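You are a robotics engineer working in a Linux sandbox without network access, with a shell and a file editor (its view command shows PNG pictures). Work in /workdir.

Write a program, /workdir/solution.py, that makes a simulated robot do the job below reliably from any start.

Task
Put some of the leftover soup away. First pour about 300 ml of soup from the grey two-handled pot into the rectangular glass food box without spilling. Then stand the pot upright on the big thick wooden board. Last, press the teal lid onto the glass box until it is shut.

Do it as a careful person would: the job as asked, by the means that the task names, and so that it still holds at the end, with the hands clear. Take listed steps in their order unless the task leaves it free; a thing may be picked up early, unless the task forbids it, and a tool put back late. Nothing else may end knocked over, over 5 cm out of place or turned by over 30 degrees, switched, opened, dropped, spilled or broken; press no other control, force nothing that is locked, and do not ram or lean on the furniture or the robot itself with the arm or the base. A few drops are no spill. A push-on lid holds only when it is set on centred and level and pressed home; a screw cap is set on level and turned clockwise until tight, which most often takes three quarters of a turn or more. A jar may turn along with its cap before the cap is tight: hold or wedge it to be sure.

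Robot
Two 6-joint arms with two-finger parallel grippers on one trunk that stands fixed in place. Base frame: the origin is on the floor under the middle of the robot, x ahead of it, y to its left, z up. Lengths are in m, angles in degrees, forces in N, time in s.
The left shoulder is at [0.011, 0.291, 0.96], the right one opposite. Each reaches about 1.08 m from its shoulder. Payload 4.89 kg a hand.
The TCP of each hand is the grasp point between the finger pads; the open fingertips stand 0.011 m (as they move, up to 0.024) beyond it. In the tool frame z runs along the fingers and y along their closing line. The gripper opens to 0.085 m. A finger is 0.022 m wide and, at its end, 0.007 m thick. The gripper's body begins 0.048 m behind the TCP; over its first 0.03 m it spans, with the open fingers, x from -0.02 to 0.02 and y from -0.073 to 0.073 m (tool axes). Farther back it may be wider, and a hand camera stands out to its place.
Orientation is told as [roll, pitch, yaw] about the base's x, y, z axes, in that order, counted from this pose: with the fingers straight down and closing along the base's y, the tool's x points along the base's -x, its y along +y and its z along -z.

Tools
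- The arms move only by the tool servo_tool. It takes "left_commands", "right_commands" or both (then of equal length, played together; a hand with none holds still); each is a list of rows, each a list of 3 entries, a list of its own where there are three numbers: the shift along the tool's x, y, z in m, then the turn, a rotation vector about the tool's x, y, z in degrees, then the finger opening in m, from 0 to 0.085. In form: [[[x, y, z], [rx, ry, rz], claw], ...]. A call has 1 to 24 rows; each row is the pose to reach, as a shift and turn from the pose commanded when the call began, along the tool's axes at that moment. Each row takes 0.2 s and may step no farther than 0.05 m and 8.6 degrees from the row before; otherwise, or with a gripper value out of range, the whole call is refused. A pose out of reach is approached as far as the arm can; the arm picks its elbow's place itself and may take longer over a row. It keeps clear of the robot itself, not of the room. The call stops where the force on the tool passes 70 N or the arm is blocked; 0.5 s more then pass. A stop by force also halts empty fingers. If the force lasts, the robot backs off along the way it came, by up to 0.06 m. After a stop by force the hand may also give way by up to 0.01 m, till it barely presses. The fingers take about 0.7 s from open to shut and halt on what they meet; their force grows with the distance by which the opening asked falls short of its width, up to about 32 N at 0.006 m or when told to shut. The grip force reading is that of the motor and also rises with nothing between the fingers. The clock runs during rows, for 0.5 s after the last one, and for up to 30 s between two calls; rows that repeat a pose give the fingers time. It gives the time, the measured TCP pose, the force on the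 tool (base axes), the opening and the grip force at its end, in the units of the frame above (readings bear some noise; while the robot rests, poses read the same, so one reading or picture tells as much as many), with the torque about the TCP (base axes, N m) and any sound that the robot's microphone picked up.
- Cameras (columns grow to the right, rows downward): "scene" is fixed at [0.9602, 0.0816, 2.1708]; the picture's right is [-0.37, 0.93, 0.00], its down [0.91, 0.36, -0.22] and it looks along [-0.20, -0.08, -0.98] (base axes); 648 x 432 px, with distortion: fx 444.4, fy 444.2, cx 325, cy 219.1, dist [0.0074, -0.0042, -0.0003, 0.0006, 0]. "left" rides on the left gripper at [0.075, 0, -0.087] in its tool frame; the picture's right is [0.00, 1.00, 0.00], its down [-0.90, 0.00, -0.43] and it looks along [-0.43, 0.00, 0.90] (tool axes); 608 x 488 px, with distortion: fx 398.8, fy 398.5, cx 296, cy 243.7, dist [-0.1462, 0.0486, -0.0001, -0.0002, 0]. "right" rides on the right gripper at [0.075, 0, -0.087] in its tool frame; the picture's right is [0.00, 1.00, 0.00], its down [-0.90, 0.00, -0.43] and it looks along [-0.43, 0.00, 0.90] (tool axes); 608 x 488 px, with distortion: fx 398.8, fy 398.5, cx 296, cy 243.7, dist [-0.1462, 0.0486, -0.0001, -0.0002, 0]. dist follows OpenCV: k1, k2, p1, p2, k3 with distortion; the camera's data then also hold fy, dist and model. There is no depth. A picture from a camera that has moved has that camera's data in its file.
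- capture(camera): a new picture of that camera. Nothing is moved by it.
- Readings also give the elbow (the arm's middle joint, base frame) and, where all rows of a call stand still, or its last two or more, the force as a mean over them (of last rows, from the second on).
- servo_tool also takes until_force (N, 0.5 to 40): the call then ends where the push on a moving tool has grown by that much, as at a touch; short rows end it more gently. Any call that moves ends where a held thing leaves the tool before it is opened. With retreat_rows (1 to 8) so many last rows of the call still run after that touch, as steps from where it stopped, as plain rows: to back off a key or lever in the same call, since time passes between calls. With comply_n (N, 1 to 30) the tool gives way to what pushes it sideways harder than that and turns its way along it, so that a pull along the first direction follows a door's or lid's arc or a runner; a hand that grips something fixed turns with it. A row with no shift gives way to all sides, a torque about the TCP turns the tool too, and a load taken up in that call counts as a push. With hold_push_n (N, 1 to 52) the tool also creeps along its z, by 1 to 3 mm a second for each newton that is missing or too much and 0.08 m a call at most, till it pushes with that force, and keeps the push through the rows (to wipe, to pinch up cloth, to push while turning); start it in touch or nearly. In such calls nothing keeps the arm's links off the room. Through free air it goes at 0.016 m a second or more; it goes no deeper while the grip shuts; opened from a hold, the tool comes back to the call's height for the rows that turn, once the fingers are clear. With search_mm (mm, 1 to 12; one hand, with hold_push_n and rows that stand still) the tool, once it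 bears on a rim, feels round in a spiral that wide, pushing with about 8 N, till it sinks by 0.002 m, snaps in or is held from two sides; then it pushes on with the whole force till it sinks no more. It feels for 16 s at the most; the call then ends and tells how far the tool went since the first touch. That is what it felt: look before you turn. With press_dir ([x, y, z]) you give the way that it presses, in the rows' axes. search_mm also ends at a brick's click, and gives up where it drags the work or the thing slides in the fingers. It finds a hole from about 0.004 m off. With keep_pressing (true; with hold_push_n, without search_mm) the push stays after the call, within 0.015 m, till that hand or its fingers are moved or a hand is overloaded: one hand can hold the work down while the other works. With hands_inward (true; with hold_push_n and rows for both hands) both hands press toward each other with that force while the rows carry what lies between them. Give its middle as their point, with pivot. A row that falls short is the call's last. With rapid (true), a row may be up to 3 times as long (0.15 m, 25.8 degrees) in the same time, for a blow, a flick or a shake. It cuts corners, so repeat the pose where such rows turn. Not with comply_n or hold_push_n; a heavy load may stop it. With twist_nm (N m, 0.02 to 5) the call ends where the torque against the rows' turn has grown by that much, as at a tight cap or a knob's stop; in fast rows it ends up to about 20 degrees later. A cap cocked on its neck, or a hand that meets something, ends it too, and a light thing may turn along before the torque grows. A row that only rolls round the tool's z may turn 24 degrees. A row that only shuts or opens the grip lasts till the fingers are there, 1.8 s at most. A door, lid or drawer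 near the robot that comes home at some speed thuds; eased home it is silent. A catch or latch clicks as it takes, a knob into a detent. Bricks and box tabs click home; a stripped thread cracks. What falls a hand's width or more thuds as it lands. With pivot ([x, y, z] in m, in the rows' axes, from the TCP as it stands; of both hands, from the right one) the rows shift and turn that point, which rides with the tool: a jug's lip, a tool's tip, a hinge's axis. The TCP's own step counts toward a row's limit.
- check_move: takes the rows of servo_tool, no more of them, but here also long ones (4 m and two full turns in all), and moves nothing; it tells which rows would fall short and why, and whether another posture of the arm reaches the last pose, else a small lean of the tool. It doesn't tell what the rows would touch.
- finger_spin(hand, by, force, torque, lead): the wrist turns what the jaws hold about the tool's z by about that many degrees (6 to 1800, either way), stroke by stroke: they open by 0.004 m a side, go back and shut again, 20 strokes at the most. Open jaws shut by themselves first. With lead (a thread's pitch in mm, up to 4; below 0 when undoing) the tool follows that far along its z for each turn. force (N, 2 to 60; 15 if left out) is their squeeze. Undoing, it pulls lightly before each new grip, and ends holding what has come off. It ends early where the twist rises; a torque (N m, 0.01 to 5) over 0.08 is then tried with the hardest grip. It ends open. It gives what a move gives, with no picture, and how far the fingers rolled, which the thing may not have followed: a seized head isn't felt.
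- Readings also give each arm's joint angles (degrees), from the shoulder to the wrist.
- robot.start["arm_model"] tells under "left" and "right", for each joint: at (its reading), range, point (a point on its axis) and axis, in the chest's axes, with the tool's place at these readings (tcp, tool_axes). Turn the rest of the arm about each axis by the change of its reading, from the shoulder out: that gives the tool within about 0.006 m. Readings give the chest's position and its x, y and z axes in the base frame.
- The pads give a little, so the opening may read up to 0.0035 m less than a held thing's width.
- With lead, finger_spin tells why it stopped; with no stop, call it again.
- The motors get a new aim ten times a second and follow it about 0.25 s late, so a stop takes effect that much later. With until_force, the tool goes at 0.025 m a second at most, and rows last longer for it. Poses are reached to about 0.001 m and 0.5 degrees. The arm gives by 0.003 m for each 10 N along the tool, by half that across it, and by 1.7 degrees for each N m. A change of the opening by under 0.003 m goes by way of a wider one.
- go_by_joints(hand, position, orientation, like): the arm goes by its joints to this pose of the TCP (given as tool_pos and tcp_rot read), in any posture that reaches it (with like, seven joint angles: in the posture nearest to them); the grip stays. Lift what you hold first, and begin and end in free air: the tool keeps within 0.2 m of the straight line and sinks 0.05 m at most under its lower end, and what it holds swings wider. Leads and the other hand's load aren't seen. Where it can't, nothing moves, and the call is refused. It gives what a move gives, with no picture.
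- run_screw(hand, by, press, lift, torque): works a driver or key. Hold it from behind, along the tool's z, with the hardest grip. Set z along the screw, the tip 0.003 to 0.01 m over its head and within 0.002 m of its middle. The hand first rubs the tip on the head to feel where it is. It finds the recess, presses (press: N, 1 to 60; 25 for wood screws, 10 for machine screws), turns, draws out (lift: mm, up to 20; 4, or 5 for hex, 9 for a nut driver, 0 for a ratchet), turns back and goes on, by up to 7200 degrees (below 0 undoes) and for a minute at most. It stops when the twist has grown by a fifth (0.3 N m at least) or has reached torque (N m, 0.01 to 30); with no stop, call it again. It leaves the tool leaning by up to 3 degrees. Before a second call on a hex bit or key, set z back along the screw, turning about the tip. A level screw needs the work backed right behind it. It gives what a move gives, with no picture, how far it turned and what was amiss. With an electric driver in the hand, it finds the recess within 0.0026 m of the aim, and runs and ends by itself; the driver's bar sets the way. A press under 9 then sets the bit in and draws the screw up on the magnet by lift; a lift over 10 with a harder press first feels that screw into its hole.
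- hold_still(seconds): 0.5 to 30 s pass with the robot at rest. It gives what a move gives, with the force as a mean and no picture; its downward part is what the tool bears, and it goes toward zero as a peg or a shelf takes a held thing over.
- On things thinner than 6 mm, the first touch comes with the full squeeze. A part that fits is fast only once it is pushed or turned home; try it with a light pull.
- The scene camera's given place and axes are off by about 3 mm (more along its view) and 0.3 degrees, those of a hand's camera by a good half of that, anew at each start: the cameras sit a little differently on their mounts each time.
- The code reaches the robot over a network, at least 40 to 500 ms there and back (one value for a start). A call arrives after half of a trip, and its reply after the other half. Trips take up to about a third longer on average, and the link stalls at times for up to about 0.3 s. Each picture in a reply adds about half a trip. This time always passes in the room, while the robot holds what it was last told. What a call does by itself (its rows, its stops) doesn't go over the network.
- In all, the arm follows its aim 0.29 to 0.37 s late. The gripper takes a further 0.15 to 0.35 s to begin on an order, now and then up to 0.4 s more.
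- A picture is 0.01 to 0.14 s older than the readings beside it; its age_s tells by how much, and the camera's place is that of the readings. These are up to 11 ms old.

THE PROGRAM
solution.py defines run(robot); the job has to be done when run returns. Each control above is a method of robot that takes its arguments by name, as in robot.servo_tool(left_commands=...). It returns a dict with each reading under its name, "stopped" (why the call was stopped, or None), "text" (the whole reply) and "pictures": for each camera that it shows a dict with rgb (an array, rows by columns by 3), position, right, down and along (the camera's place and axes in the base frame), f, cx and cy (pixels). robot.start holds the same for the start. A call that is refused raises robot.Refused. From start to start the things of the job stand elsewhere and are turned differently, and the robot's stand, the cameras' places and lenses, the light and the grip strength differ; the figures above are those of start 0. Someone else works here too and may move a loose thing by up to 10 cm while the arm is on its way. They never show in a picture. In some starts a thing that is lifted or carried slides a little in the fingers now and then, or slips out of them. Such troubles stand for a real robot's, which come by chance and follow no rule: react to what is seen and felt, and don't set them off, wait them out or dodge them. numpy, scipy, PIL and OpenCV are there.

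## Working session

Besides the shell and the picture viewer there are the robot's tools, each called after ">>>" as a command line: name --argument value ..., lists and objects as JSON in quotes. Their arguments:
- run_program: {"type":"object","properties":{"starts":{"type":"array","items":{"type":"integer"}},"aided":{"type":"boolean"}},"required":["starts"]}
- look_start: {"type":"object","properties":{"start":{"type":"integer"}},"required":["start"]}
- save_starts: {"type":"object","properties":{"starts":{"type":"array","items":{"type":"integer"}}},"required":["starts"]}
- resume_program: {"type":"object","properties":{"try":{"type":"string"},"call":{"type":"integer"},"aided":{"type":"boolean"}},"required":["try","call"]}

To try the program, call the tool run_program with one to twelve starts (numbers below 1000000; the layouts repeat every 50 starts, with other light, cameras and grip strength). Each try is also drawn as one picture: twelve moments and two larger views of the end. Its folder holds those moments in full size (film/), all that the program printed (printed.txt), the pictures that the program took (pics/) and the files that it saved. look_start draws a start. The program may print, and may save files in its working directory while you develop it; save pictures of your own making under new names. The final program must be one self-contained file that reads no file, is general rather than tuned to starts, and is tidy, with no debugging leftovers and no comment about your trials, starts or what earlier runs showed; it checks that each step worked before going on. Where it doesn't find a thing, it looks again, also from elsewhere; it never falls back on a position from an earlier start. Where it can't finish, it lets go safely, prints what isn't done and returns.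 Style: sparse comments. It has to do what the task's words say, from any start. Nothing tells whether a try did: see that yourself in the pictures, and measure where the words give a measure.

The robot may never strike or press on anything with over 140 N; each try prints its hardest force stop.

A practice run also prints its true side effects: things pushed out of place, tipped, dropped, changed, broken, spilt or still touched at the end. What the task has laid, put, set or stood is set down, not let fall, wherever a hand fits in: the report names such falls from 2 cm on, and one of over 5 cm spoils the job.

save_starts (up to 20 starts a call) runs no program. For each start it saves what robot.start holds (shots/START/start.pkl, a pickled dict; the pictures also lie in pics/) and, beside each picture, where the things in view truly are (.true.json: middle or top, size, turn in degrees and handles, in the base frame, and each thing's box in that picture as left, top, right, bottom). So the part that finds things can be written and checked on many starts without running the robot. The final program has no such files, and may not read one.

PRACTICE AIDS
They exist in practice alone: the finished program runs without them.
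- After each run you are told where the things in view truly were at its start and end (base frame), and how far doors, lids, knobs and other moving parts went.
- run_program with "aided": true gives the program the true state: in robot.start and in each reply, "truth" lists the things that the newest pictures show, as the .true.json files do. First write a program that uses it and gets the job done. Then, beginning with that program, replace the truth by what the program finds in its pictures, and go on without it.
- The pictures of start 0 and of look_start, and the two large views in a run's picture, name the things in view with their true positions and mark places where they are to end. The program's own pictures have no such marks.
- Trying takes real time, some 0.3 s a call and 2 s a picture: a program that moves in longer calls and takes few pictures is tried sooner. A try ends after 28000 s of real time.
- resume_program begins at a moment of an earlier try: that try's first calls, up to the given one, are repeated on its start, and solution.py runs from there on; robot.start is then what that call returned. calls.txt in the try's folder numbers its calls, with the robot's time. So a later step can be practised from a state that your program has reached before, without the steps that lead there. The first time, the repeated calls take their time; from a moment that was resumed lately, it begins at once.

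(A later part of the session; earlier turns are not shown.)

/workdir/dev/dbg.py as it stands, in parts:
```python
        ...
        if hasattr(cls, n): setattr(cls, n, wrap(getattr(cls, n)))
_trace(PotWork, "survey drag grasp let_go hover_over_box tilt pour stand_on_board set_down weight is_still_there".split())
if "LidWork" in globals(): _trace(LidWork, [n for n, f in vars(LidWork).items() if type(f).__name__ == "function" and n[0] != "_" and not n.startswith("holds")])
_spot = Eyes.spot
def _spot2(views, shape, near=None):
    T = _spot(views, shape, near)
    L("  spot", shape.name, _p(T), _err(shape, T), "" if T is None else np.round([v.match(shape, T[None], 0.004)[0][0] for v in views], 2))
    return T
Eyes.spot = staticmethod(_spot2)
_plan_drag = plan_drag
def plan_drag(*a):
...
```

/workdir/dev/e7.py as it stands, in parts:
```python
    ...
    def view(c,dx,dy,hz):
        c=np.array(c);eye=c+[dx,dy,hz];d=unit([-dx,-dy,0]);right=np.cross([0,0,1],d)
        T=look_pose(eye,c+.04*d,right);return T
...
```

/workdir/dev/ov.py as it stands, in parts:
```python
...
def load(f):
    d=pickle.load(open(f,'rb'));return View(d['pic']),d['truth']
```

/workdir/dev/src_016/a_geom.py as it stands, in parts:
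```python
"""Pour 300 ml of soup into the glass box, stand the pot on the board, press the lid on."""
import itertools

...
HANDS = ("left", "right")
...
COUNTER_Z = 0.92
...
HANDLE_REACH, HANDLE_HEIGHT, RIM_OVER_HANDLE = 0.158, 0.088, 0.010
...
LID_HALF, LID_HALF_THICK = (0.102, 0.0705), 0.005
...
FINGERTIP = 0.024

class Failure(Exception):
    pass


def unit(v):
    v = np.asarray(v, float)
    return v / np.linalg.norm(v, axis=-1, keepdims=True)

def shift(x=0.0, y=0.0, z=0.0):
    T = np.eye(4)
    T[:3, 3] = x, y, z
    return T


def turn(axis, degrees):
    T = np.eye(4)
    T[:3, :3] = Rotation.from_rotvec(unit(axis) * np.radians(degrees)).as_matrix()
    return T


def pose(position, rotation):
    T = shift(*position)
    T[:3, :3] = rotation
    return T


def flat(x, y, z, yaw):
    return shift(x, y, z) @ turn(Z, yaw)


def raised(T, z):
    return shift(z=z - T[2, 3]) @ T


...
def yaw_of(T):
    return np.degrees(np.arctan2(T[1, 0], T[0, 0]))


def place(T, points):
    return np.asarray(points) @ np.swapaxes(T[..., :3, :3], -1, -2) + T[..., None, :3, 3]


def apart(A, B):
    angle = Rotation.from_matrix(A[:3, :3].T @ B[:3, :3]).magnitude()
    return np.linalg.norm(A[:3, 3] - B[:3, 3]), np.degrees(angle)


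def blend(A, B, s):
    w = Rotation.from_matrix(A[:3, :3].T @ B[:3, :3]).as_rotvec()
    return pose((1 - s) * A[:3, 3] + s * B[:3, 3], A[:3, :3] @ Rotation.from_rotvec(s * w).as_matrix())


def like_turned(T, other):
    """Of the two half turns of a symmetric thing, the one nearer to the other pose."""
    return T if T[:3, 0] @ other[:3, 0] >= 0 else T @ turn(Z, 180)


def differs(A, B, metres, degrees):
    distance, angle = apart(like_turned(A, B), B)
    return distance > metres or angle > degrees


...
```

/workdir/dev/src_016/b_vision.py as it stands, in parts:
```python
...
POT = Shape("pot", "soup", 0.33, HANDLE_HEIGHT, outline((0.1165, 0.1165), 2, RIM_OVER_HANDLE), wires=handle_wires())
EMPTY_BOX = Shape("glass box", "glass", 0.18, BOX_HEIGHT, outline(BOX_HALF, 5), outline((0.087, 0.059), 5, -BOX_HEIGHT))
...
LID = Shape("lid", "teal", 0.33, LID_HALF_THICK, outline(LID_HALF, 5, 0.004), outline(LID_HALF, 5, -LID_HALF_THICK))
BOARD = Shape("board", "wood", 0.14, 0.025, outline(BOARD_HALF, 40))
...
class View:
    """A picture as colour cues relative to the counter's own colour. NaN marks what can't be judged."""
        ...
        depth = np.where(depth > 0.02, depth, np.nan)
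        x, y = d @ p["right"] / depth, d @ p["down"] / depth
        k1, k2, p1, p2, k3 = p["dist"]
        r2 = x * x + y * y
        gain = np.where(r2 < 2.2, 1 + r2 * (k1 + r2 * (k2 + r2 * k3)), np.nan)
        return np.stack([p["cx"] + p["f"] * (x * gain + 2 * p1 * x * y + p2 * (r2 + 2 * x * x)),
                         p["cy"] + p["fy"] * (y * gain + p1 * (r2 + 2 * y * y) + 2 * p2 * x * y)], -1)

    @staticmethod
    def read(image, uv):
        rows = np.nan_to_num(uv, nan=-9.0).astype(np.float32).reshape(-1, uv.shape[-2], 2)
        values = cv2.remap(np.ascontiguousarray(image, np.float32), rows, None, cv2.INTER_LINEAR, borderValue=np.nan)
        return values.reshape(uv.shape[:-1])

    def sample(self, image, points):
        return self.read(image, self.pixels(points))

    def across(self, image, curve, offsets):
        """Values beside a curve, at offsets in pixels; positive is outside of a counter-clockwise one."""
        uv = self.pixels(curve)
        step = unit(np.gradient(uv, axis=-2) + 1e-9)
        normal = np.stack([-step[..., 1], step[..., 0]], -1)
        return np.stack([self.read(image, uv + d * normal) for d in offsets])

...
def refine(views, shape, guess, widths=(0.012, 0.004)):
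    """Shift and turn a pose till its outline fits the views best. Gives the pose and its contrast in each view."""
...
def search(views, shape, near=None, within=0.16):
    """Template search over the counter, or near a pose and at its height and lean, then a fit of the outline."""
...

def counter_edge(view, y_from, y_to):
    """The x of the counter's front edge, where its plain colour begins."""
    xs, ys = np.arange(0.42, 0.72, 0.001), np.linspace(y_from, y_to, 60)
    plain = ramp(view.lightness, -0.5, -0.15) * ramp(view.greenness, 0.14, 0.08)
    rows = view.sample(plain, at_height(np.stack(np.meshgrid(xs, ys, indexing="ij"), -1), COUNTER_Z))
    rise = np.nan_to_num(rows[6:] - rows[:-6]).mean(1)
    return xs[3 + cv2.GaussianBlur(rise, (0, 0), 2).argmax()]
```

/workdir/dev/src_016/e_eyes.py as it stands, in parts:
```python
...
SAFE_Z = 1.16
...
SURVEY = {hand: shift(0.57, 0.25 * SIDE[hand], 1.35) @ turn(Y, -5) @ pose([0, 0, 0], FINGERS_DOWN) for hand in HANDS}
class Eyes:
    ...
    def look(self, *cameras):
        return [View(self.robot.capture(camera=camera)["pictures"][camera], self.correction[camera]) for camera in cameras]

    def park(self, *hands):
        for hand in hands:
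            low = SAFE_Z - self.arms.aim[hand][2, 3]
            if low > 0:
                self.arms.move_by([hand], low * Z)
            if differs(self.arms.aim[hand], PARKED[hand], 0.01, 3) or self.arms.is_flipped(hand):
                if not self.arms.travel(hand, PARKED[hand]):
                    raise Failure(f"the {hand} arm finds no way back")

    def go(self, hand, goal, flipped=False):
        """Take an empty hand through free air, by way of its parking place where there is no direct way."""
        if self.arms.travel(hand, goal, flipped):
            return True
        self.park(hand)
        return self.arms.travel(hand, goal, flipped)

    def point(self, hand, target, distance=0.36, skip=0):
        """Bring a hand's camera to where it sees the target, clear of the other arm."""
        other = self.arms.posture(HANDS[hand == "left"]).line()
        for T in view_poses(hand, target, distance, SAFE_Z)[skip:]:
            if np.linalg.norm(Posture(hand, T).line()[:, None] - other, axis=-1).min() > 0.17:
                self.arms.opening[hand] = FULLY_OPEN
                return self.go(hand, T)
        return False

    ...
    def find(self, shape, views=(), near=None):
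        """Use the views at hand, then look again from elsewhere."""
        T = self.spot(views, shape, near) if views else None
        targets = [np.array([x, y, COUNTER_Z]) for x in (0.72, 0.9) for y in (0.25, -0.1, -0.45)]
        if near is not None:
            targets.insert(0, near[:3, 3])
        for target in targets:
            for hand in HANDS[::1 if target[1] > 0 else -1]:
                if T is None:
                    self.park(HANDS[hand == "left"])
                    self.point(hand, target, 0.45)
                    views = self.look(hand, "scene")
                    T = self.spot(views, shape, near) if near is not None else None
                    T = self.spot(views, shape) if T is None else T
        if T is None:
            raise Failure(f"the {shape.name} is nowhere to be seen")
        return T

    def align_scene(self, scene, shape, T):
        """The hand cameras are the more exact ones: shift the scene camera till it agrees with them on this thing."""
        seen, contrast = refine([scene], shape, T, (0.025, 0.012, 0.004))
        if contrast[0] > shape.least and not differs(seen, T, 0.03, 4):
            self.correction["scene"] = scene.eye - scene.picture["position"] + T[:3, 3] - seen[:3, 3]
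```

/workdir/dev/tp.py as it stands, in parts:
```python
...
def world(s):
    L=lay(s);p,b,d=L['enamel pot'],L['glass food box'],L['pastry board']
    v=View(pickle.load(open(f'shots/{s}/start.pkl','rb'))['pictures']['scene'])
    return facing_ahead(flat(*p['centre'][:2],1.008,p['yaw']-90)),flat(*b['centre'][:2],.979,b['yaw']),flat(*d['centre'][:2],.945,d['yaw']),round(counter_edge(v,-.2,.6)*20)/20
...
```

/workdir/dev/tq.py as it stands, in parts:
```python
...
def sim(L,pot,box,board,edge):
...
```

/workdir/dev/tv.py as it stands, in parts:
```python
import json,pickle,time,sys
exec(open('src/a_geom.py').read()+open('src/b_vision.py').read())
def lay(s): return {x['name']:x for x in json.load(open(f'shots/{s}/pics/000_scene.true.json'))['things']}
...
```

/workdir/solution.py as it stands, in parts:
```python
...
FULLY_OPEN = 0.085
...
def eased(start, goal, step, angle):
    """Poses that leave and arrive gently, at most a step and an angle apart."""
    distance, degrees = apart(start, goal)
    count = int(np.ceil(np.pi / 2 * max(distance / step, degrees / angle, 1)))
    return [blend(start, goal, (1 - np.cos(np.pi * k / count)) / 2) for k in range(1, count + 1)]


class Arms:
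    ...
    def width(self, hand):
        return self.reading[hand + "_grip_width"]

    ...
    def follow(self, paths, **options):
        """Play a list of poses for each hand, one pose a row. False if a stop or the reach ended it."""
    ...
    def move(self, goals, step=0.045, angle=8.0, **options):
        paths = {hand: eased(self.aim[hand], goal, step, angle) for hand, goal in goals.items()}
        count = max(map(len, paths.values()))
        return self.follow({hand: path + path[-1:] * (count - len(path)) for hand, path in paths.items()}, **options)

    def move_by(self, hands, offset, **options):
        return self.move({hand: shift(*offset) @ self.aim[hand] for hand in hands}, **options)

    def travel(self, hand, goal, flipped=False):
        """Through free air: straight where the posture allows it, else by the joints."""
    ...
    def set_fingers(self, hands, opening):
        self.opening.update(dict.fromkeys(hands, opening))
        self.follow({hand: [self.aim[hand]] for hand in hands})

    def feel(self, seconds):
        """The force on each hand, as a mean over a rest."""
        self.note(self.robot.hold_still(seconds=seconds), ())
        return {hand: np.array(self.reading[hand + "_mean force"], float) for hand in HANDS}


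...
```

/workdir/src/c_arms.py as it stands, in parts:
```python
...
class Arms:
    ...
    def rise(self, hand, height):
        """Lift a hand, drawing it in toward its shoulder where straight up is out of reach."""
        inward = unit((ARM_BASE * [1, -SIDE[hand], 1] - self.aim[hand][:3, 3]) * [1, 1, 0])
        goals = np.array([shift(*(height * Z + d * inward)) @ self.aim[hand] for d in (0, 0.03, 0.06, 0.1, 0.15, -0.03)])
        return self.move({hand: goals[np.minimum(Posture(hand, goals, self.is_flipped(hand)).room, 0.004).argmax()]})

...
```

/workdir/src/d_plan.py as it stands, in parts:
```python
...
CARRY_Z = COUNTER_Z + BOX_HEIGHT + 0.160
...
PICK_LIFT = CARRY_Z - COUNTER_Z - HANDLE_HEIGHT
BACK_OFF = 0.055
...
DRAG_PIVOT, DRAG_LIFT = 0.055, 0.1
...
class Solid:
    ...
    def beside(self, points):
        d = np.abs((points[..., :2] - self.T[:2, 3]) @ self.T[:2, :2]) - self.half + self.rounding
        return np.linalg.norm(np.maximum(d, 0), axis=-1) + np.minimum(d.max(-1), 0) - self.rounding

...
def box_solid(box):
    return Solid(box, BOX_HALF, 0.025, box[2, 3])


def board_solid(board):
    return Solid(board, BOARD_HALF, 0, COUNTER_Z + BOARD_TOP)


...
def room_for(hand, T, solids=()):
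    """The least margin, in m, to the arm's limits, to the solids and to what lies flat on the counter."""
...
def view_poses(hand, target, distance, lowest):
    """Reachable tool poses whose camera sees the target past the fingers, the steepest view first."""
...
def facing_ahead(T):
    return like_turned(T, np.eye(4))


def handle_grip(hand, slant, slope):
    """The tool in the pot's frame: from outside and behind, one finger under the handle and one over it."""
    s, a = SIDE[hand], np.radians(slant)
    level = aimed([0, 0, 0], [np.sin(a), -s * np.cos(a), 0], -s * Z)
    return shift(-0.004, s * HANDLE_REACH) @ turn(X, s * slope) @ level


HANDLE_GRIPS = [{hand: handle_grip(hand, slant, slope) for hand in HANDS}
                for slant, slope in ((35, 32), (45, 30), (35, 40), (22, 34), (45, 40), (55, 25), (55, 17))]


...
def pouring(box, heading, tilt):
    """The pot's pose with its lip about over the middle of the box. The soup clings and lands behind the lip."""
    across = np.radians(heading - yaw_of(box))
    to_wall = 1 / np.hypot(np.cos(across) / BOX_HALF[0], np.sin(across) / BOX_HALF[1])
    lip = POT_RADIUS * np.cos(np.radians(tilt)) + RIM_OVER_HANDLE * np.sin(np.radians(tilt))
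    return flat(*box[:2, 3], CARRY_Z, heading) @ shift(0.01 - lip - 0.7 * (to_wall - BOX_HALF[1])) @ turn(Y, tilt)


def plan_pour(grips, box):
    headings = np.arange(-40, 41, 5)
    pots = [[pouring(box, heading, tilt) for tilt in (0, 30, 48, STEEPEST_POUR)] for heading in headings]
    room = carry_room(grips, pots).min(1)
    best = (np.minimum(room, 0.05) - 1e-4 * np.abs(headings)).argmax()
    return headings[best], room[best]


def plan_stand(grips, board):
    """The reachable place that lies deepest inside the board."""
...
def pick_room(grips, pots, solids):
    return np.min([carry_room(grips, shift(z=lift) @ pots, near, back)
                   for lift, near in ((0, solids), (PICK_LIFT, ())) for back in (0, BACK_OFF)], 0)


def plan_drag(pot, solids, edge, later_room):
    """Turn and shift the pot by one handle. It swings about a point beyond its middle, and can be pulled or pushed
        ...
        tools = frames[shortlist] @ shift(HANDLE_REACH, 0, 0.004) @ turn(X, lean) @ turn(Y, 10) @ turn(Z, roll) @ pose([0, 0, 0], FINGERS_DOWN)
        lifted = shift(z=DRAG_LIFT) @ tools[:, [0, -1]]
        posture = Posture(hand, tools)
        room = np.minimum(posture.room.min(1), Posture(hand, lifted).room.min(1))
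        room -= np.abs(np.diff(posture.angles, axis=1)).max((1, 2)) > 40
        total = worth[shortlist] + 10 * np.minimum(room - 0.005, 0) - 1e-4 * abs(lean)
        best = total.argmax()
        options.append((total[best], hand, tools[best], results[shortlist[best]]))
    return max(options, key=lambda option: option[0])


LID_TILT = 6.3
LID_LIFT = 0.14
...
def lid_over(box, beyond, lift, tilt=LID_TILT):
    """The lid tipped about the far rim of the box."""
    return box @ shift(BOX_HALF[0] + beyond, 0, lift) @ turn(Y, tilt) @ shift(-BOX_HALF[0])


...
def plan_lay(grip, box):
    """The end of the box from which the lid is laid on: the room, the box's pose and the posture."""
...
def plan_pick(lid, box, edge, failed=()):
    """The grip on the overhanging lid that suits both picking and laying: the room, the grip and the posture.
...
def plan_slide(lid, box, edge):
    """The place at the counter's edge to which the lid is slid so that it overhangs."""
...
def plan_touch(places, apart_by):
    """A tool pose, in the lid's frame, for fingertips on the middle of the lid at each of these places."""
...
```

```bash
cd /workdir && cat > dev/e13.py <<'E'
exec(open('dev/tp.py').read().split("if __name__")[0])
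SL=(35,45,55,62,70);SP=(17,25,32,40,48)
H=np.arange(-40,41,5)
for s in (16,17,3):
    pot,box,board,edge=world(s);print(s,box[:2,3],yaw_of(box),edge)
    pots=np.array([[pouring(box,h,t) for t in (0,30,48,62)] for h in H])
    for hand in HANDS:
        print(hand,'pour room at headings -10,0,10 | best pick room for yaw -40..40 at (.76,-.05)')
        for a in SL:
            o='%d '%a
            for b in SP:
                g=handle_grip(hand,a,b);r=room_for(hand,pots@g).min(1)
                o+=' | %d: %4.0f %4.0f %4.0f'%(b,*(1000*r[[6,8,10]]))
            print(o)
print('pick')
for hand in HANDS:
  for yaw in (-40,-20,0,20,40):
    o='%s %3d'%(hand[0],yaw)
    for a in SL:
        o+=' |%d:'%a
        for b in SP:
            g=handle_grip(hand,a,b);P=flat(.74,-.06,1.008,yaw)
            o+=' %3.0f'%(1000*min(room_for(hand,shift(z=l)@P@g@shift(z=-k)) for l in (0,PICK_LIFT) for k in (0,BACK_OFF)))
    print(o)
E
python3 dev/e13.py
```

```text
16 [0.939 0.226] -97.0 0.55
left pour room at headings -10,0,10 | best pick room for yaw -40..40 at (.76,-.05)
35  | 17:  -55   13   73 | 25:  -79  -15   50 | 32:  -97  -38   24 | 40: -115  -60   -3 | 48: -129  -79  -27
45  | 17:  -22   40  100 | 25:  -44   15   73 | 32:  -60   -5   50 | 40:  -77  -25   27 | 48:  -90  -43    5
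55  | 17:    8   62   92 | 25:  -10   42   92 | 32:  -24   26   74 | 40:  -38    9   54 | 48:  -49   -6   37
62  | 17:   27   76   84 | 25:   12   59  100 | 32:    1   46   88 | 40:  -11   32   73 | 48:  -20   20   58
70  | 17:   47   74   74 | 25:   37   78   85 | 32:   28   68   95 | 40:   20   58   93 | 48:   12   49   82
right pour room at headings -10,0,10 | best pick room for yaw -40..40 at (.76,-.05)
35  | 17:   49    4  -51 | 25:   22  -26  -83 | 32:   -4  -54 -110 | 40:  -35  -85 -140 | 48:  -67 -115 -167
45  | 17:   43    5  -41 | 25:   20  -20  -67 | 32:   -2  -42  -90 | 40:  -28  -69 -115 | 48:  -54  -94 -138
55  | 17:   33    4  -34 | 25:   15  -16  -55 | 32:   -3  -34  -72 | 40:  -23  -55  -92 | 48:  -44  -75 -111
62  | 17:   25    1  -31 | 25:   10  -15  -47 | 32:   -4  -29  -62 | 40:  -21  -46  -77 | 48:  -38  -62  -93
70  | 17:   14   -3  -28 | 25:    3  -15  -40 | 32:   -7  -25  -50 | 40:  -19  -37  -62 | 48:  -31  -49  -73
17 [0.933 0.255] 154.0 0.6
left pour room at headings -10,0,10 | best pick room for yaw -40..40 at (.76,-.05)
35  | 17:  -43   22   62 | 25:  -65   -5   56 | 32:  -82  -26   31 | 40:  -99  -47    5 | 48: -112  -66  -18
45  | 17:   -9   51  100 | 25:  -30   26   81 | 32:  -45    7   59 | 40:  -61  -12   36 | 48:  -73  -29   15
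55  | 17:   23   75   93 | 25:    5   55  101 | 32:   -8   39   84 | 40:  -21   23   65 | 48:  -32    9   48
62  | 17:   43   85   84 | 25:   29   74  100 | 32:   18   61  100 | 40:    6   47   84 | 48:   -3   35   70
70  | 17:   65   74   74 | 25:   54   86   85 | 32:   46   84   95 | 40:   38   74  105 | 48:   31   65   95
right pour room at headings -10,0,10 | best pick room for yaw -40..40 at (.76,-.05)
35  | 17:   56   12  -45 | 25:   30  -17  -77 | 32:    5  -45 -104 | 40:  -26  -76 -134 | 48:  -57 -107 -162
45  | 17:   49   12  -36 | 25:   26  -13  -62 | 32:    5  -35  -85 | 40:  -21  -61 -110 | 48:  -47  -87 -134
55  | 17:   38    9  -31 | 25:   20  -11  -51 | 32:    3  -28  -69 | 40:  -18  -49  -89 | 48:  -39  -70 -108
62  | 17:   29    5  -28 | 25:   14  -11  -45 | 32:   -0  -25  -59 | 40:  -17  -42  -75 | 48:  -34  -58  -91
70  | 17:   16   -0  -27 | 25:    5  -12  -39 | 32:   -5  -22  -49 | 40:  -17  -34  -61 | 48:  -29  -46  -72
3 [0.921 0.199] 66.99999999999999 0.55
left pour room at headings -10,0,10 | best pick room for yaw -40..40 at (.76,-.05)
35  | 17:  -33   37   79 | 25:  -57    8   74 | 32:  -76  -15   47 | 40:  -94  -38   20 | 48: -110  -58   -5
45  | 17:   -0   62  105 | 25:  -23   37   95 | 32:  -40   16   72 | 40:  -57   -5   48 | 48:  -71  -23   26
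55  | 17:   28   83   92 | 25:   10   63  112 | 32:   -4   46   94 | 40:  -19   29   75 | 48:  -31   13   57
62  | 17:   47   84   83 | 25:   32   79  100 | 32:   20   65  108 | 40:    8   51   92 | 48:   -3   38   77
70  | 17:   66   74   74 | 25:   55   86   85 | 32:   46   86   95 | 40:   37   76  105 | 48:   30   67  100
right pour room at headings -10,0,10 | best pick room for yaw -40..40 at (.76,-.05)
35  | 17:   75   30  -26 | 25:   47   -1  -58 | 32:   21  -29  -85 | 40:  -11  -60 -114 | 48:  -42  -90 -141
45  | 17:   69   32  -15 | 25:   46    6  -41 | 32:   23  -17  -64 | 40:   -3  -43  -89 | 48:  -29  -69 -112
55  | 17:   60   31   -7 | 25:   41   11  -27 | 32:   24   -8  -45 | 40:    3  -28  -65 | 48:  -18  -48  -84
62  | 17:   52   28   -3 | 25:   37   12  -20 | 32:   22   -2  -34 | 40:    6  -19  -50 | 48:  -11  -35  -65
70  | 17:   41   25   -0 | 25:   30   13  -12 | 32:   20    2  -22 | 40:    8  -10  -34 | 48:   -4  -21  -45
pick
l -40 |35:  26  50  69  74  79 |45:  16  39  59  82 100 |55: -26  -0  19  37  52 |62: -43 -24  -9   7  20 |70: -56 -44 -33 -22 -13
l -20 |35:   7  42  68  92 113 |45: -21   8  31  54  74 |55: -38 -16   2  20  36 |62: -47 -30 -16  -2  11 |70: -57 -46 -36 -26 -16
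l   0 |35: -16  16  42  70  94 |45: -28  -3  19  42  63 |55: -40 -20  -3  15  31 |62: -48 -32 -18  -4   9 |70: -57 -46 -36 -26 -17
l  20 |35: -21   9  34  61  86 |45: -30  -5  16  39  60 |55: -40 -20  -4  15  31 |62: -48 -32 -18  -4  10 |70: -57 -46 -36 -25 -16
l  40 |35: -11   8  34  62  89 |45: -15  -4  18  43  66 |55: -25 -18   0  21  40 |62: -34 -29 -14   3  17 |70: -48 -43 -31 -19 -21
r -40 |35:  27  29  33  60  86 |45:  18  20  19  40  62 |55:   3   6   6  17  35 |62: -10  -7  -6  -1  14 |70: -28 -25 -23 -22 -12
r -20 |35: -19  11  37  64  89 |45: -13  -4  17  40  60 |55: -11  -8  -4  14  31 |62: -18 -15 -14  -4   9 |70: -29 -27 -26 -26 -17
r   0 |35:  -9  26  52  79 102 |45: -26   1  24  47  67 |55: -39 -18  -1  17  33 |62: -47 -31 -18  -3  10 |70: -57 -46 -36 -26 -17
r  20 |35:  24  49  72  99 126 |45:  -7  24  47  68  85 |55: -34 -11   8  27  42 |62: -46 -28 -14   1  15 |70: -57 -45 -35 -24 -15
r  40 |35:  23  41  54  66  78 |45:  18  38  56  76  96 |55:   7  26  42  58  69 |62: -34 -12   4  19  31 |70: -54 -41 -29 -18  -8
```

```bash
cd /workdir && sed -i 's/headings = np.arange(-40, 41, 5)/headings = np.arange(-40, 41, 2)/' src/d_plan.py && python3 - <<'E'
exec(open('dev/tq.py').read().split("if __name__")[0])
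A,B,C,D,E_=(35,32),(45,30),(35,40),(22,34),(45,40)
L=[(A,A),(B,B),(C,C),(D,D),(E_,E_),((50,36),(35,25)),((58,38),(35,17))]
for s in range(40):
    r=sim(L,*world(s))
    if s in (0,1,3,4,6,7,11,13,16,17,19,22,25,28,33) or 'FAIL' in r: print(s,r)
E
```

```text
Traceback (most recent call last):
  File "<stdin>", line 1, in <module>
  File "<string>", line 1
    exec(open('dev/tp.py').read().split("
                                        ^
SyntaxError: unterminated string literal (detected at line 1)
```

```bash
cd /workdir && python3 - <<'E'
s=open('dev/tq.py').read()
s=s[:s.rindex("if __name__")]+'''A,B,C,D,E_=(35,32),(45,30),(35,40),(22,34),(45,40)
L=[(A,A),(B,B),(C,C),(D,D),(E_,E_),((50,36),(35,25)),((58,38),(35,17))]
for s in range(40):
    r=sim(L,*world(s))
    if s in (0,1,3,4,6,7,11,13,16,17,19,22,25,28,33) or 'FAIL' in r: print(s,r)
'''
open('dev/tq.py','w').write(s)
E
python3 dev/tq.py; python3 - <<'E'
import json,numpy as np
R=[]
for s in range(40):
    L={x['name']:x for x in json.load(open(f'/workdir/shots/{s}/pics/000_scene.true.json'))['things']}
    R.append([*L['enamel pot']['centre'][:2],*L['glass food box']['centre'][:2],*L['pastry board']['centre'][:2]])
R=np.array(R);print(R.min(0),R.max(0));print(R[[7,19,12,27,31]])
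E
```

```text
0  OK ((35, 32), (35, 32)) pick 29 pour 14 stand 12/160
1  OK ((35, 32), (35, 32)) pick 29 pour 32 stand 12/158
3  r27[-7,-4]90>-40 OK ((50, 36), (35, 25)) pick 33 pour 10 stand 12/150
4  l26[-8,12]64>30 OK ((45, 30), (45, 30)) pick 32 pour 19 stand 12/160
6  l19[6,2]-90>40 OK ((35, 40), (35, 40)) pick 24 pour 21 stand 12/168
7  r-22[9,0]-90>-30 OK ((22, 34), (22, 34)) pick 19 pour 93 stand 12/188
11  r26[-9,-4]83>-30 OK ((45, 30), (45, 30)) pick 26 pour 29 stand 12/160
13  l18[-5,4]3>30 OK ((35, 32), (35, 32)) pick 18 pour 14 stand 12/158
16  l13[-3,7]70>20 OK ((58, 38), (35, 17)) pick 15 pour 14 stand 12/158
17  l19[-13,11]72>40 OK ((58, 38), (35, 17)) pick 24 pour 22 stand 12/188
19  r2[2,-2]-89>-20 OK ((35, 40), (35, 40)) pick 9 pour 19 stand 12/188
22  l27[-5,9]-86>40 OK ((35, 32), (35, 32)) pick 31 pour 19 stand 12/188
25  l25[-10,12]-78>20 OK ((45, 30), (45, 30)) pick 31 pour 29 stand 12/160
28  l28[-3,7]81>40 OK ((45, 40), (45, 40)) pick 32 pour 20 stand 12/128
33  l19[4,8]90>-10 OK ((50, 36), (35, 25)) pick 11 pour 36 stand 12/188
[ 0.67  -0.167  0.657  0.103  0.745 -0.532] [ 0.903 -0.007  0.939  0.289  0.958 -0.381]
[[ 0.678 -0.08   0.72   0.167  0.778 -0.441]
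 [ 0.903 -0.035  0.855  0.203  0.921 -0.395]
 [ 0.72  -0.06   0.771  0.194  0.92  -0.426]
 [ 0.757 -0.13   0.761  0.103  0.865 -0.506]
 [ 0.706 -0.03   0.709  0.222  0.906 -0.396]]
```

```bash
cd /workdir && python3 - <<'E'
def sub(p,a,b):
    s=open(p).read(); assert s.count(a)==1,(p,a,s.count(a)); open(p,'w').write(s.replace(a,b))
sub('src/d_plan.py','''HANDLE_GRIPS = [{hand: handle_grip(hand, slant, slope) for hand in HANDS}
                for slant, slope in ((35, 32), (45, 30), (35, 40), (22, 34), (45, 40), (55, 25), (55, 17))]
''','''HANDLE_GRIPS = [{"left": handle_grip("left", *left), "right": handle_grip("right", *right)} for left, right in (
    ((35, 32), (35, 32)), ((45, 30), (45, 30)), ((35, 40), (35, 40)), ((22, 34), (22, 34)), ((45, 40), (45, 40)),
    ((50, 36), (35, 25)), ((58, 38), (35, 17)))]
''')
sub('src/d_plan.py',"    return max(options, key=lambda option: option[0])\n\n\nLID_TILT","    return max(options, key=lambda option: option[0])\n\n\nLID_TILT")
sub('src/a_geom.py','''class Failure(Exception):
    pass
''','''class Failure(Exception):
    """A step can't be done."""


class Mishap(Failure):
    """A carry went wrong; it is worth a new grasp."""
''')
p='src/e_eyes.py'
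sub(p,"self.arms.move_by([hand], low * Z)","self.arms.rise(hand, low)")
sub(p,"def point(self, hand, target, distance=0.36, skip=0):","def point(self, hand, target, distance=0.36):")
sub(p,"view_poses(hand, target, distance, SAFE_Z)[skip:]:","view_poses(hand, target, distance, SAFE_Z):")
sub(p,'''    @staticmethod
    def spot(views, shape, near=None):
        """The thing's pose in these views, or None."""
        fits = [search(views, shape, near)] + ([] if near is None else [refine(views, shape, near)])
        T, contrast = max(fits, key=lambda fit: fit[1].sum())
        return T if contrast.max() > shape.least else None

''','')
s=open(p).read().replace("self.spot(","spot(");open(p,'w').write(s)
sub('src/b_vision.py','''def counter_edge(''','''def spot(views, shape, near=None, pool=np.max):
    """The thing's pose in these views, or None."""
    fits = [search(views, shape, near)] + ([] if near is None else [refine(views, shape, near)])
    T, contrast = max(fits, key=lambda fit: fit[1].sum())
    return T if pool(contrast) > shape.least else None


def counter_edge(''')
E
cat > src/f_pot.py <<'E'


# ---------------------------------------------------------------- the pot

SOUP_WEIGHT = 3.0
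HANDLE_OPENING = 0.03
HELD_HANDLE = (0.006, 0.02)


class PotWork:
    def __init__(self, arms, eyes):
        self.arms, self.eyes = arms, eyes
        self.pot = self.box = self.board = self.edge = self.home = self.grips = self.full_weight = None
        self.poured = 0.0

    def box_shape(self):
        return FILLED_BOX if self.poured > 1 else EMPTY_BOX

    def survey(self):
        arms, eyes = self.arms, self.eyes
        for hand in HANDS:
            arms.opening[hand] = FULLY_OPEN
            eyes.go(hand, SURVEY[hand])
        *close, scene = eyes.look(*HANDS, "scene")
        self.edge = np.median([counter_edge(view, -0.25, 0.3) for view in close + [scene]])
        self.pot = facing_ahead(eyes.find(POT, close))
        eyes.align_scene(scene, POT, self.pot)
        views = close + [View(scene.picture, eyes.correction["scene"])]
        self.box = eyes.find(self.box_shape(), views)
        self.board = eyes.find(BOARD, views)

    def is_still_there(self, cameras):
        seen = spot(self.eyes.look(*cameras), POT, self.pot)
        return seen is not None and not differs(seen, self.pot, 0.007, 4)

    def holds_handle(self, hand):
        return HELD_HANDLE[0] < self.arms.width(hand) < HELD_HANDLE[1]

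    def take(self):
        """Get both handles in the fingers, turning the pot on the counter first where they are out of reach."""
        failed = np.zeros(len(HANDLE_GRIPS))
        for attempt in range(10):
            self.survey()
            solids = [box_solid(self.box), board_solid(self.board)]
            later = np.array([min(plan_pour(grips, self.box)[1], plan_stand(grips, self.board)[1]) for grips in HANDLE_GRIPS])
            now = np.array([pick_room(grips, self.pot, solids) for grips in HANDLE_GRIPS])
            rooms = np.minimum(now, 0.015) + np.minimum(later - 0.01, 0) - min(later.max() - 0.01, 0) - 0.004 * failed
            if rooms.max() < (0.008 if attempt < 2 else 0.002):
                self.drag(*plan_drag(self.pot, solids, self.edge, later)[1:3])
                failed[:] = 0
            elif self.grasp(HANDLE_GRIPS[rooms.argmax()]):
                return
            else:
                failed[rooms.argmax()] += 1
        raise Failure("the pot's handles could not be grasped")

    def drag(self, hand, path):
        arms = self.arms
        self.eyes.park(HANDS[hand == "left"])
        arms.opening[hand] = HANDLE_OPENING
        if not self.eyes.go(hand, shift(z=DRAG_LIFT) @ path[0]):
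            return
        arms.move({hand: shift(z=0.06) @ path[0]})
        if self.is_still_there((hand, "scene")) and arms.move({hand: path[0]}, step=0.01, until_force=8):
            arms.set_fingers([hand], 0.0)
            if self.holds_handle(hand):
                arms.follow({hand: [blend(A, B, s) for A, B in zip(path, path[1:]) for s in (0.5, 1.0)]})
            arms.set_fingers([hand], HANDLE_OPENING)
        arms.move_by([hand], 0.04 * Z, step=0.015)
        arms.rise(hand, 0.11)

    def hands_at(self, pot, grips, back=0.0):
        return {hand: pot @ grips[hand] @ shift(z=-back) for hand in HANDS}

    def grasp(self, grips):
        arms = self.arms
        arms.opening.update(dict.fromkeys(HANDS, HANDLE_OPENING))
        if not all(arms.travel(hand, T) for hand, T in self.hands_at(shift(z=PICK_LIFT) @ self.pot, grips, BACK_OFF).items()):
            return False
        if not (arms.move(self.hands_at(self.pot, grips, BACK_OFF), step=0.03) and self.is_still_there(HANDS + ("scene",))):
            for hand in HANDS:
                arms.rise(hand, PICK_LIFT)
            return False
        if arms.move(self.hands_at(self.pot, grips), step=0.01, until_force=8):
            arms.set_fingers(HANDS, 0.0)
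            if all(map(self.holds_handle, HANDS)):
                self.grips, self.home = grips, self.pot
                return True
        self.let_go()
        return False

    def let_go(self):
        arms = self.arms
        arms.set_fingers(HANDS, HANDLE_OPENING)
        self.grips = None
        for hand in HANDS:
            arms.move({hand: arms.aim[hand] @ shift(z=-BACK_OFF)}, step=0.015)
            arms.rise(hand, 0.11)

    def with_pot(self, work):
        """Do the work with the pot in both hands. After a mishap, set it down and take it anew."""
        for _ in range(3):
            try:
                if self.grips is None:
                    self.take()
                    self.carry_to(raised(self.pot, CARRY_Z), step=0.015)
                return work()
            except Mishap as mishap:
                print("Trouble:", mishap)
                self.put_back()
        raise Failure("the pot could not be carried")

    def put_back(self):
        if self.grips is None:
            return
        held = sum(map(self.holds_handle, HANDS))
        if held == 2:
            with contextlib.suppress(Mishap):
                self.carry_to(flat(*self.pot[:2, 3], self.pot[2, 3], yaw_of(self.pot)))
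                self.carry_to(raised(self.home, self.pot[2, 3]))
        if held:
            self.set_down()
        self.let_go()

    def carry(self, pots):
        arrived = self.arms.follow({hand: [pot @ self.grips[hand] for pot in pots] for hand in HANDS})
        self.pot = pots[-1] if arrived else self.arms.aim["left"] @ np.linalg.inv(self.grips["left"])
        if not all(map(self.holds_handle, HANDS)):
            raise Mishap("a handle of the pot slipped out")
        if not arrived:
            raise Mishap("the arms were stopped while they carried the pot")

    def carry_to(self, goal, step=0.03, angle=3.0):
        distance, degrees = apart(self.pot, goal)
        self.carry(eased(self.pot, goal, max(step, distance / 15.2), max(angle, degrees / 15.2)))

    def carry_over_board(self):
        """Gives the pose in which the pot is to stand there."""
        goal = plan_stand(self.grips, self.board)[0]
        halfway = blend(self.pot, goal, 0.5)
        self.carry_to(raised(halfway, max(halfway[2, 3], self.pot[2, 3])))
        self.carry_to(shift(z=0.025) @ goal)
        return goal

    def weight(self, seconds):
        return -sum(self.arms.feel(seconds).values())[2]

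    def hover_over_box(self):
        """Bring the pot to the box. Unless the box shows in its place under it, look for it with the pot aside."""
        eyes, shape, confirmed = self.eyes, self.box_shape(), False
        for _ in range(4):
            heading = plan_pour(self.grips, self.box)[0]
            self.carry_to(pouring(self.box, heading, 0))
            if self.full_weight is None:
                self.full_weight = np.mean([self.weight(30) for _ in range(2)])
            seen = spot(eyes.look(*HANDS, "scene"), shape, self.box, np.sum)
            if confirmed or seen is not None and not differs(seen, self.box, 0.012, 12):
                return heading
            halfway = raised(blend(self.pot, plan_stand(self.grips, self.board)[0], 0.5), CARRY_Z)
            self.carry_over_board()
            views = eyes.look("scene")
            seen = spot(views, shape, self.box)
            seen = spot(views, shape) if seen is None else seen
            self.carry_to(halfway)
            if seen is None:
                raise Mishap("the glass box is out of sight")
            confirmed = not differs(seen, self.box, 0.012, 12)
            self.box = self.box if confirmed else seen
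        raise Failure("the glass box doesn't stay in its place")

    def tilt(self, heading, start, end, speed):
        count = int(np.ceil(abs(end - start) / speed * np.pi / 2)) + 1
        shares = (1 - np.cos(np.pi * np.arange(1, count + 1) / count)) / 2
        self.carry([pouring(self.box, heading, start + s * (end - start)) for s in shares])
        return end

    def pour(self):
        """Tip the pot step by step and weigh what has left it."""
        for _ in range(3):
            heading = self.hover_over_box()
            angle = self.tilt(heading, 0, 36, 2.5)
            while self.poured < SOUP_WEIGHT - 0.08 and angle < 80:
                missing = SOUP_WEIGHT - self.poured
                angle = self.tilt(heading, angle, angle + np.clip(4.2 * missing, 0.6, 6), 0.8)
                self.weight(3)
                self.poured = self.full_weight - self.weight(5 if missing > 2.6 else 25)
            self.tilt(heading, angle, 0, 4.5)
            self.poured = self.full_weight - self.weight(30)
            if self.poured > SOUP_WEIGHT - 0.3:
                return
        raise Failure("too little soup came out")

    def stand_on_board(self):
        eyes = self.eyes
        for _ in range(4):
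            goal = self.carry_over_board()
            seen = spot(eyes.look("scene"), BOARD, self.board)
            if seen is None or board_solid(seen).beside(goal[:3, 3]) < board_solid(self.board).beside(goal[:3, 3]) + 0.025:
                break
            self.board = seen
        self.set_down()
        self.let_go()
        eyes.park(*HANDS)
        standing = eyes.find(POT, eyes.look("scene"), self.pot)
        if self.pot[2, 3] < COUNTER_Z + HANDLE_HEIGHT + 0.01 or board_solid(self.board).beside(standing[:3, 3]) > -0.07:
            raise Mishap("the pot doesn't stand on the board")

    def set_down(self):
        """Lower to the touch, then let each hand give way till it feels nothing, so that the pot settles on a slope too."""
        arms = self.arms
        arms.move_by(HANDS, (COUNTER_Z + HANDLE_HEIGHT - self.pot[2, 3]) * Z, step=0.006, until_force=5)
        for _ in range(30):
            forces = arms.feel(0.6)
            if max(map(np.linalg.norm, forces.values())) < 2.5:
                break
            goals = {}
            for hand, force in forces.items():
                twist = Rotation.from_rotvec(np.clip(arms.reading[hand + "_wrist_torque"], -1, 1) * 0.7, degrees=True)
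                goals[hand] = pose(arms.aim[hand][:3, 3] + 0.0002 * np.clip(force, -15, 15), twist.as_matrix() @ arms.aim[hand][:3, :3])
            arms.move(goals)
        self.pot = shift(z=np.mean([arms.aim[hand][2, 3] for hand in HANDS]) - self.pot[2, 3]) @ self.pot
E
cat > src/g_lid.py <<'E'


# ---------------------------------------------------------------- the lid

LID_OPENING = 0.03
HELD_LID = (0.005, 0.016)
LID_DROOP = 0.003
OPEN_FINGERTIP = 0.011


class LidWork:
    def __init__(self, arms, eyes):
        self.arms, self.eyes = arms, eyes
        self.box = self.edge = self.lid = self.grip = self.picked_flipped = None

    def shut(self, box, edge):
        self.box, self.edge, failed = box, edge, []
        for _ in range(8):
            if self.survey():
                if differs(self.lid, shift(z=0.002) @ self.box, 0.004, 2.5):
                    self.slide(self.box)
                if self.press():
                    return
                continue
            room, grip, flipped = plan_pick(self.lid, self.box, self.edge, failed)
            if room < 0.003:
                self.slide(plan_slide(self.lid, self.box, self.edge))
            elif not (self.pick(grip, flipped) and self.lay()):
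                self.put_back()
                failed.append(grip)
        raise Failure("the lid could not be shut")

    def survey(self):
        """Find the lid and tell whether it lies on the box. A covered box stays where it was last seen."""
        eyes = self.eyes
        eyes.park("right")
        eyes.point("left", self.box[:3, 3])
        views = eyes.look("left")
        on_box, contrast = search(views, LID, shift(z=0.002) @ self.box, 0.08)
        if contrast[0] > LID.least and contrast[0] > search(views, LID, raised(self.box, COUNTER_Z + LID_HALF_THICK), 0.12)[1][0]:
            self.lid = like_turned(on_box, self.box)
            return True
        self.box = eyes.find(FILLED_BOX, views, self.box)
        scene = eyes.look("scene")
        self.lid = eyes.find(LID, views + scene)
        eyes.point("left", self.lid[:3, 3])
        views = eyes.look("left")
        self.lid = facing_ahead(eyes.find(LID, views, self.lid))
        eyes.align_scene(scene[0], LID, self.lid)
        edge = counter_edge(views[0], self.lid[1, 3] - 0.2, self.lid[1, 3] + 0.2)
        if abs(edge - self.edge) < 0.01:
            self.edge = edge
        return False

    def holds_lid(self):
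        return self.grip is not None and HELD_LID[0] < self.arms.width("left") < HELD_LID[1]

    def sags(self, view):
        """The hand camera sees a well held lid edge on, and nothing teal just under it."""
        under = self.arms.pose("left") @ np.linalg.inv(self.grip) @ shift(-0.08) @ turn(Y, 10) @ shift(0.08)
        points = place(under, LID.top[LID.top[:, 0] > 0] * [0.9, 0.9, 0])
        return np.nan_to_num(view.sample(view.cues["teal"], points)).mean() > 0.2

    def pick(self, grip, flipped):
        arms = self.arms
        before = shift(-0.035) @ self.lid @ grip
        arms.opening["left"] = LID_OPENING
        if not self.eyes.go("left", shift(z=LID_LIFT + 0.05) @ before, flipped):
            return False
        if arms.move({"left": before}):
            seen = spot(self.eyes.look("scene"), LID, self.lid)
            if seen is None or not differs(seen, self.lid, 0.009, 5):
                arms.move({"left": self.lid @ grip}, step=0.01, until_force=6)
                arms.set_fingers(["left"], 0.0)
                self.grip, self.picked_flipped = grip, flipped
                return self.holds_lid() and arms.move_by(["left"], LID_LIFT * Z, step=0.025) and self.holds_lid()
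        arms.rise("left", LID_LIFT + 0.05)
        return False

    def put_back(self):
        """Lay a held lid where it came from, and get the hand away."""
        arms = self.arms
        if self.grip is None:
            return
        if self.holds_lid():
            arms.rise("left", max(COUNTER_Z + LID_LIFT - arms.aim["left"][2, 3], 0))
            if not arms.travel("left", shift(z=LID_LIFT) @ self.lid @ self.grip, self.picked_flipped):
                raise Failure("the left arm finds no way back with the lid")
            arms.move({"left": shift(z=0.01) @ self.lid @ self.grip}, step=0.015)
            arms.move({"left": self.lid @ self.grip}, step=0.004, until_force=5)
        self.grip = None
        arms.set_fingers(["left"], LID_OPENING)
        arms.move_by(["left"], -0.04 * X, step=0.01)
        arms.rise("left", LID_LIFT + 0.05)

    def hover_over_box(self):
        """Gives the box as the scene camera sees it, turned away from the hand, or None if the lid is badly held."""
        arms, eyes = self.arms, self.eyes
        for _ in range(3):
            seen = spot(eyes.look("scene"), FILLED_BOX, self.box)
            if seen is not None and differs(seen, self.box, 0.012, 4):
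                self.box = seen
            room, end, flipped = plan_lay(self.grip, self.box if seen is None else seen)
            if room < 0 or not arms.travel("left", lid_over(end, 0.006, 0.08) @ self.grip, flipped):
                break
            views = eyes.look("left")
            if not self.holds_lid() or self.sags(views[0]):
                break
            from_here = spot(views, FILLED_BOX, self.box)
            if from_here is None or not differs(from_here, self.box, 0.02, 10):
                return end
            arms.travel("left", shift(z=LID_LIFT) @ self.lid @ self.grip, self.picked_flipped)
        return None

    def lay(self):
        """Hook the far edge of the lid over the rim and draw the lower finger out. The scene camera has seen the
        box and now sees the held lid, so that its own error drops out."""
        arms = self.arms
        end = self.hover_over_box()
        if end is None or not arms.move({"left": lid_over(end, 0.006, 0.015) @ self.grip}, step=0.02):
            return False
        held = shift(z=-LID_DROOP) @ arms.aim["left"] @ np.linalg.inv(self.grip)
        seen = spot(self.eyes.look("scene"), LID, held)
        if not self.holds_lid() or seen is not None and differs(seen, held, 0.025, 15):
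            return False
        grip = self.grip if seen is None else np.linalg.inv(shift(z=LID_DROOP) @ like_turned(seen, held)) @ arms.aim["left"]
        arms.move({"left": lid_over(end, 0.006, 0.015) @ grip}, step=0.01)
        arms.move({"left": lid_over(end, 0.006, -0.001) @ grip}, step=0.004, until_force=4)
        arms.move_by(["left"], -0.006 * end[:3, 0], step=0.002, until_force=4)
        self.grip = None
        arms.set_fingers(["left"], 0.02)
        arms.move_by(["left"], -0.04 * end[:3, 0], step=0.006)
        arms.rise("left", 0.17)
        return True

    def touch(self, tool, opening):
        """Come down on the lid till the fingertips feel it."""
        arms = self.arms
        arms.opening["left"] = opening
        return (self.eyes.go("left", shift(z=0.12) @ tool) and arms.move({"left": shift(z=0.015) @ tool})
                and not arms.move({"left": shift(z=-0.012) @ tool}, step=0.003, until_force=3))

    def lift_off(self):
        self.arms.move_by(["left"], 0.05 * Z, step=0.02)
        self.arms.aim["left"] = self.arms.pose("left")
        self.arms.rise("left", 0.08)

    def slide(self, goal):
        """Shift and turn the lid under two fingertips."""
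        arms = self.arms
        start = raised(self.lid, self.lid[2, 3] + LID_HALF_THICK)
        goal = raised(like_turned(goal, start), start[2, 3])
        tool = plan_touch([start, goal], OPEN_FINGERTIP)
        if self.touch(start @ tool, FULLY_OPEN):
            onto = arms.aim["left"] @ np.linalg.inv(start @ tool)
            path = [onto @ T @ tool for T in eased(start, goal, 0.008, 3)]
            arms.follow({"left": path[:1] * 3 + path + path[-1:] * 2}, hold_push_n=4)
        self.lift_off()

    def press(self):
        """Press the middle of the lid till it snaps, feeling about for the seat if it doesn't at once."""
        arms = self.arms
        top = raised(self.box, self.box[2, 3] + LID_HALF_THICK)
        arms.sounds.clear()
        if self.touch(top @ plan_touch([top], FINGERTIP), 0.0):
            down = (arms.aim["left"][:3, :3].T @ -Z).tolist()
            for options in ({"hold_push_n": 35}, {"hold_push_n": 45, "search_mm": 8}):
                if not any("snap" in sound for sound in arms.sounds):
                    arms.follow({"left": [arms.aim["left"]] * 14}, press_dir=down, **options)
        self.lift_off()
        return any("snap" in sound for sound in arms.sounds)
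E
cat > src/h_run.py <<'E'


# ---------------------------------------------------------------- the job

def run(robot):
    arms = Arms(robot)
    eyes = Eyes(robot, arms)
    pot, lid = PotWork(arms, eyes), LidWork(arms, eyes)
    steps = [("pour the soup", lambda: pot.with_pot(pot.pour)),
             ("stand the pot on the board", lambda: pot.with_pot(pot.stand_on_board)),
             ("shut the box", lambda: lid.shut(pot.box, pot.edge))]
    try:
        while steps:
            steps[0][1]()
            steps.pop(0)
        print(f"Done, with about {pot.poured / SOUP_WEIGHT * 300:.0f} ml in the box.")
    except (Failure, robot.Refused) as reason:
        print(f"Not done: {', '.join(name for name, _ in steps)} ({reason}).")
    for tidy in (pot.put_back, lid.put_back, lambda: eyes.park("left"), lambda: eyes.park("right")):
        with contextlib.suppress(Failure, robot.Refused):
            tidy()
E
sed -i 's/^import itertools$/import contextlib\nimport itertools/' src/a_geom.py
python3 - <<'E'
p='/workdir/dev/dbg.py';s=open(p).read()
s=s.replace('''_spot = Eyes.spot
def _spot2(views, shape, near=None):
    T = _spot(views, shape, near)''','''_spot = spot
def spot(views, shape, near=None, pool=np.max):
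    T = _spot(views, shape, near, pool)''').replace("Eyes.spot = staticmethod(_spot2)\n","")
s=s.replace('"survey drag grasp let_go hover_over_box tilt pour stand_on_board set_down weight is_still_there"','"survey drag grasp let_go hover_over_box tilt pour stand_on_board set_down weight is_still_there put_back"')
open(p,'w').write(s)
E
cat > dev/dry.py <<'E'


FILLED_BOX = EMPTY_BOX
def _dry(self):
    self.full_weight = 31.5; self.hover_over_box()
PotWork.pour = _dry
E
cat src/*.py dev/dry.py dev/dbg.py > solution.py && python3 -m pyflakes solution.py 2>&1 | head; python3 -c "import solution"
```

```text
python3.13: No module named pyflakes
```

```bash
cd /workdir && python3 - <<'E'
def sub(p,a,b):
    s=open(p).read(); assert s.count(a)==1,(p,a,s.count(a)); open(p,'w').write(s.replace(a,b))
p='src/g_lid.py'
sub(p,'held = shift(z=-LID_DROOP) @ arms.aim["left"] @','held = shift(z=-LID_DROOP) @ arms.pose("left") @')
sub(p,'like_turned(seen, held)) @ arms.aim["left"]','like_turned(seen, held)) @ arms.pose("left")')
E
cat src/*.py dev/dry.py dev/dbg.py > solution.py && python3 -c "import solution"
```

```text
(no output)
```

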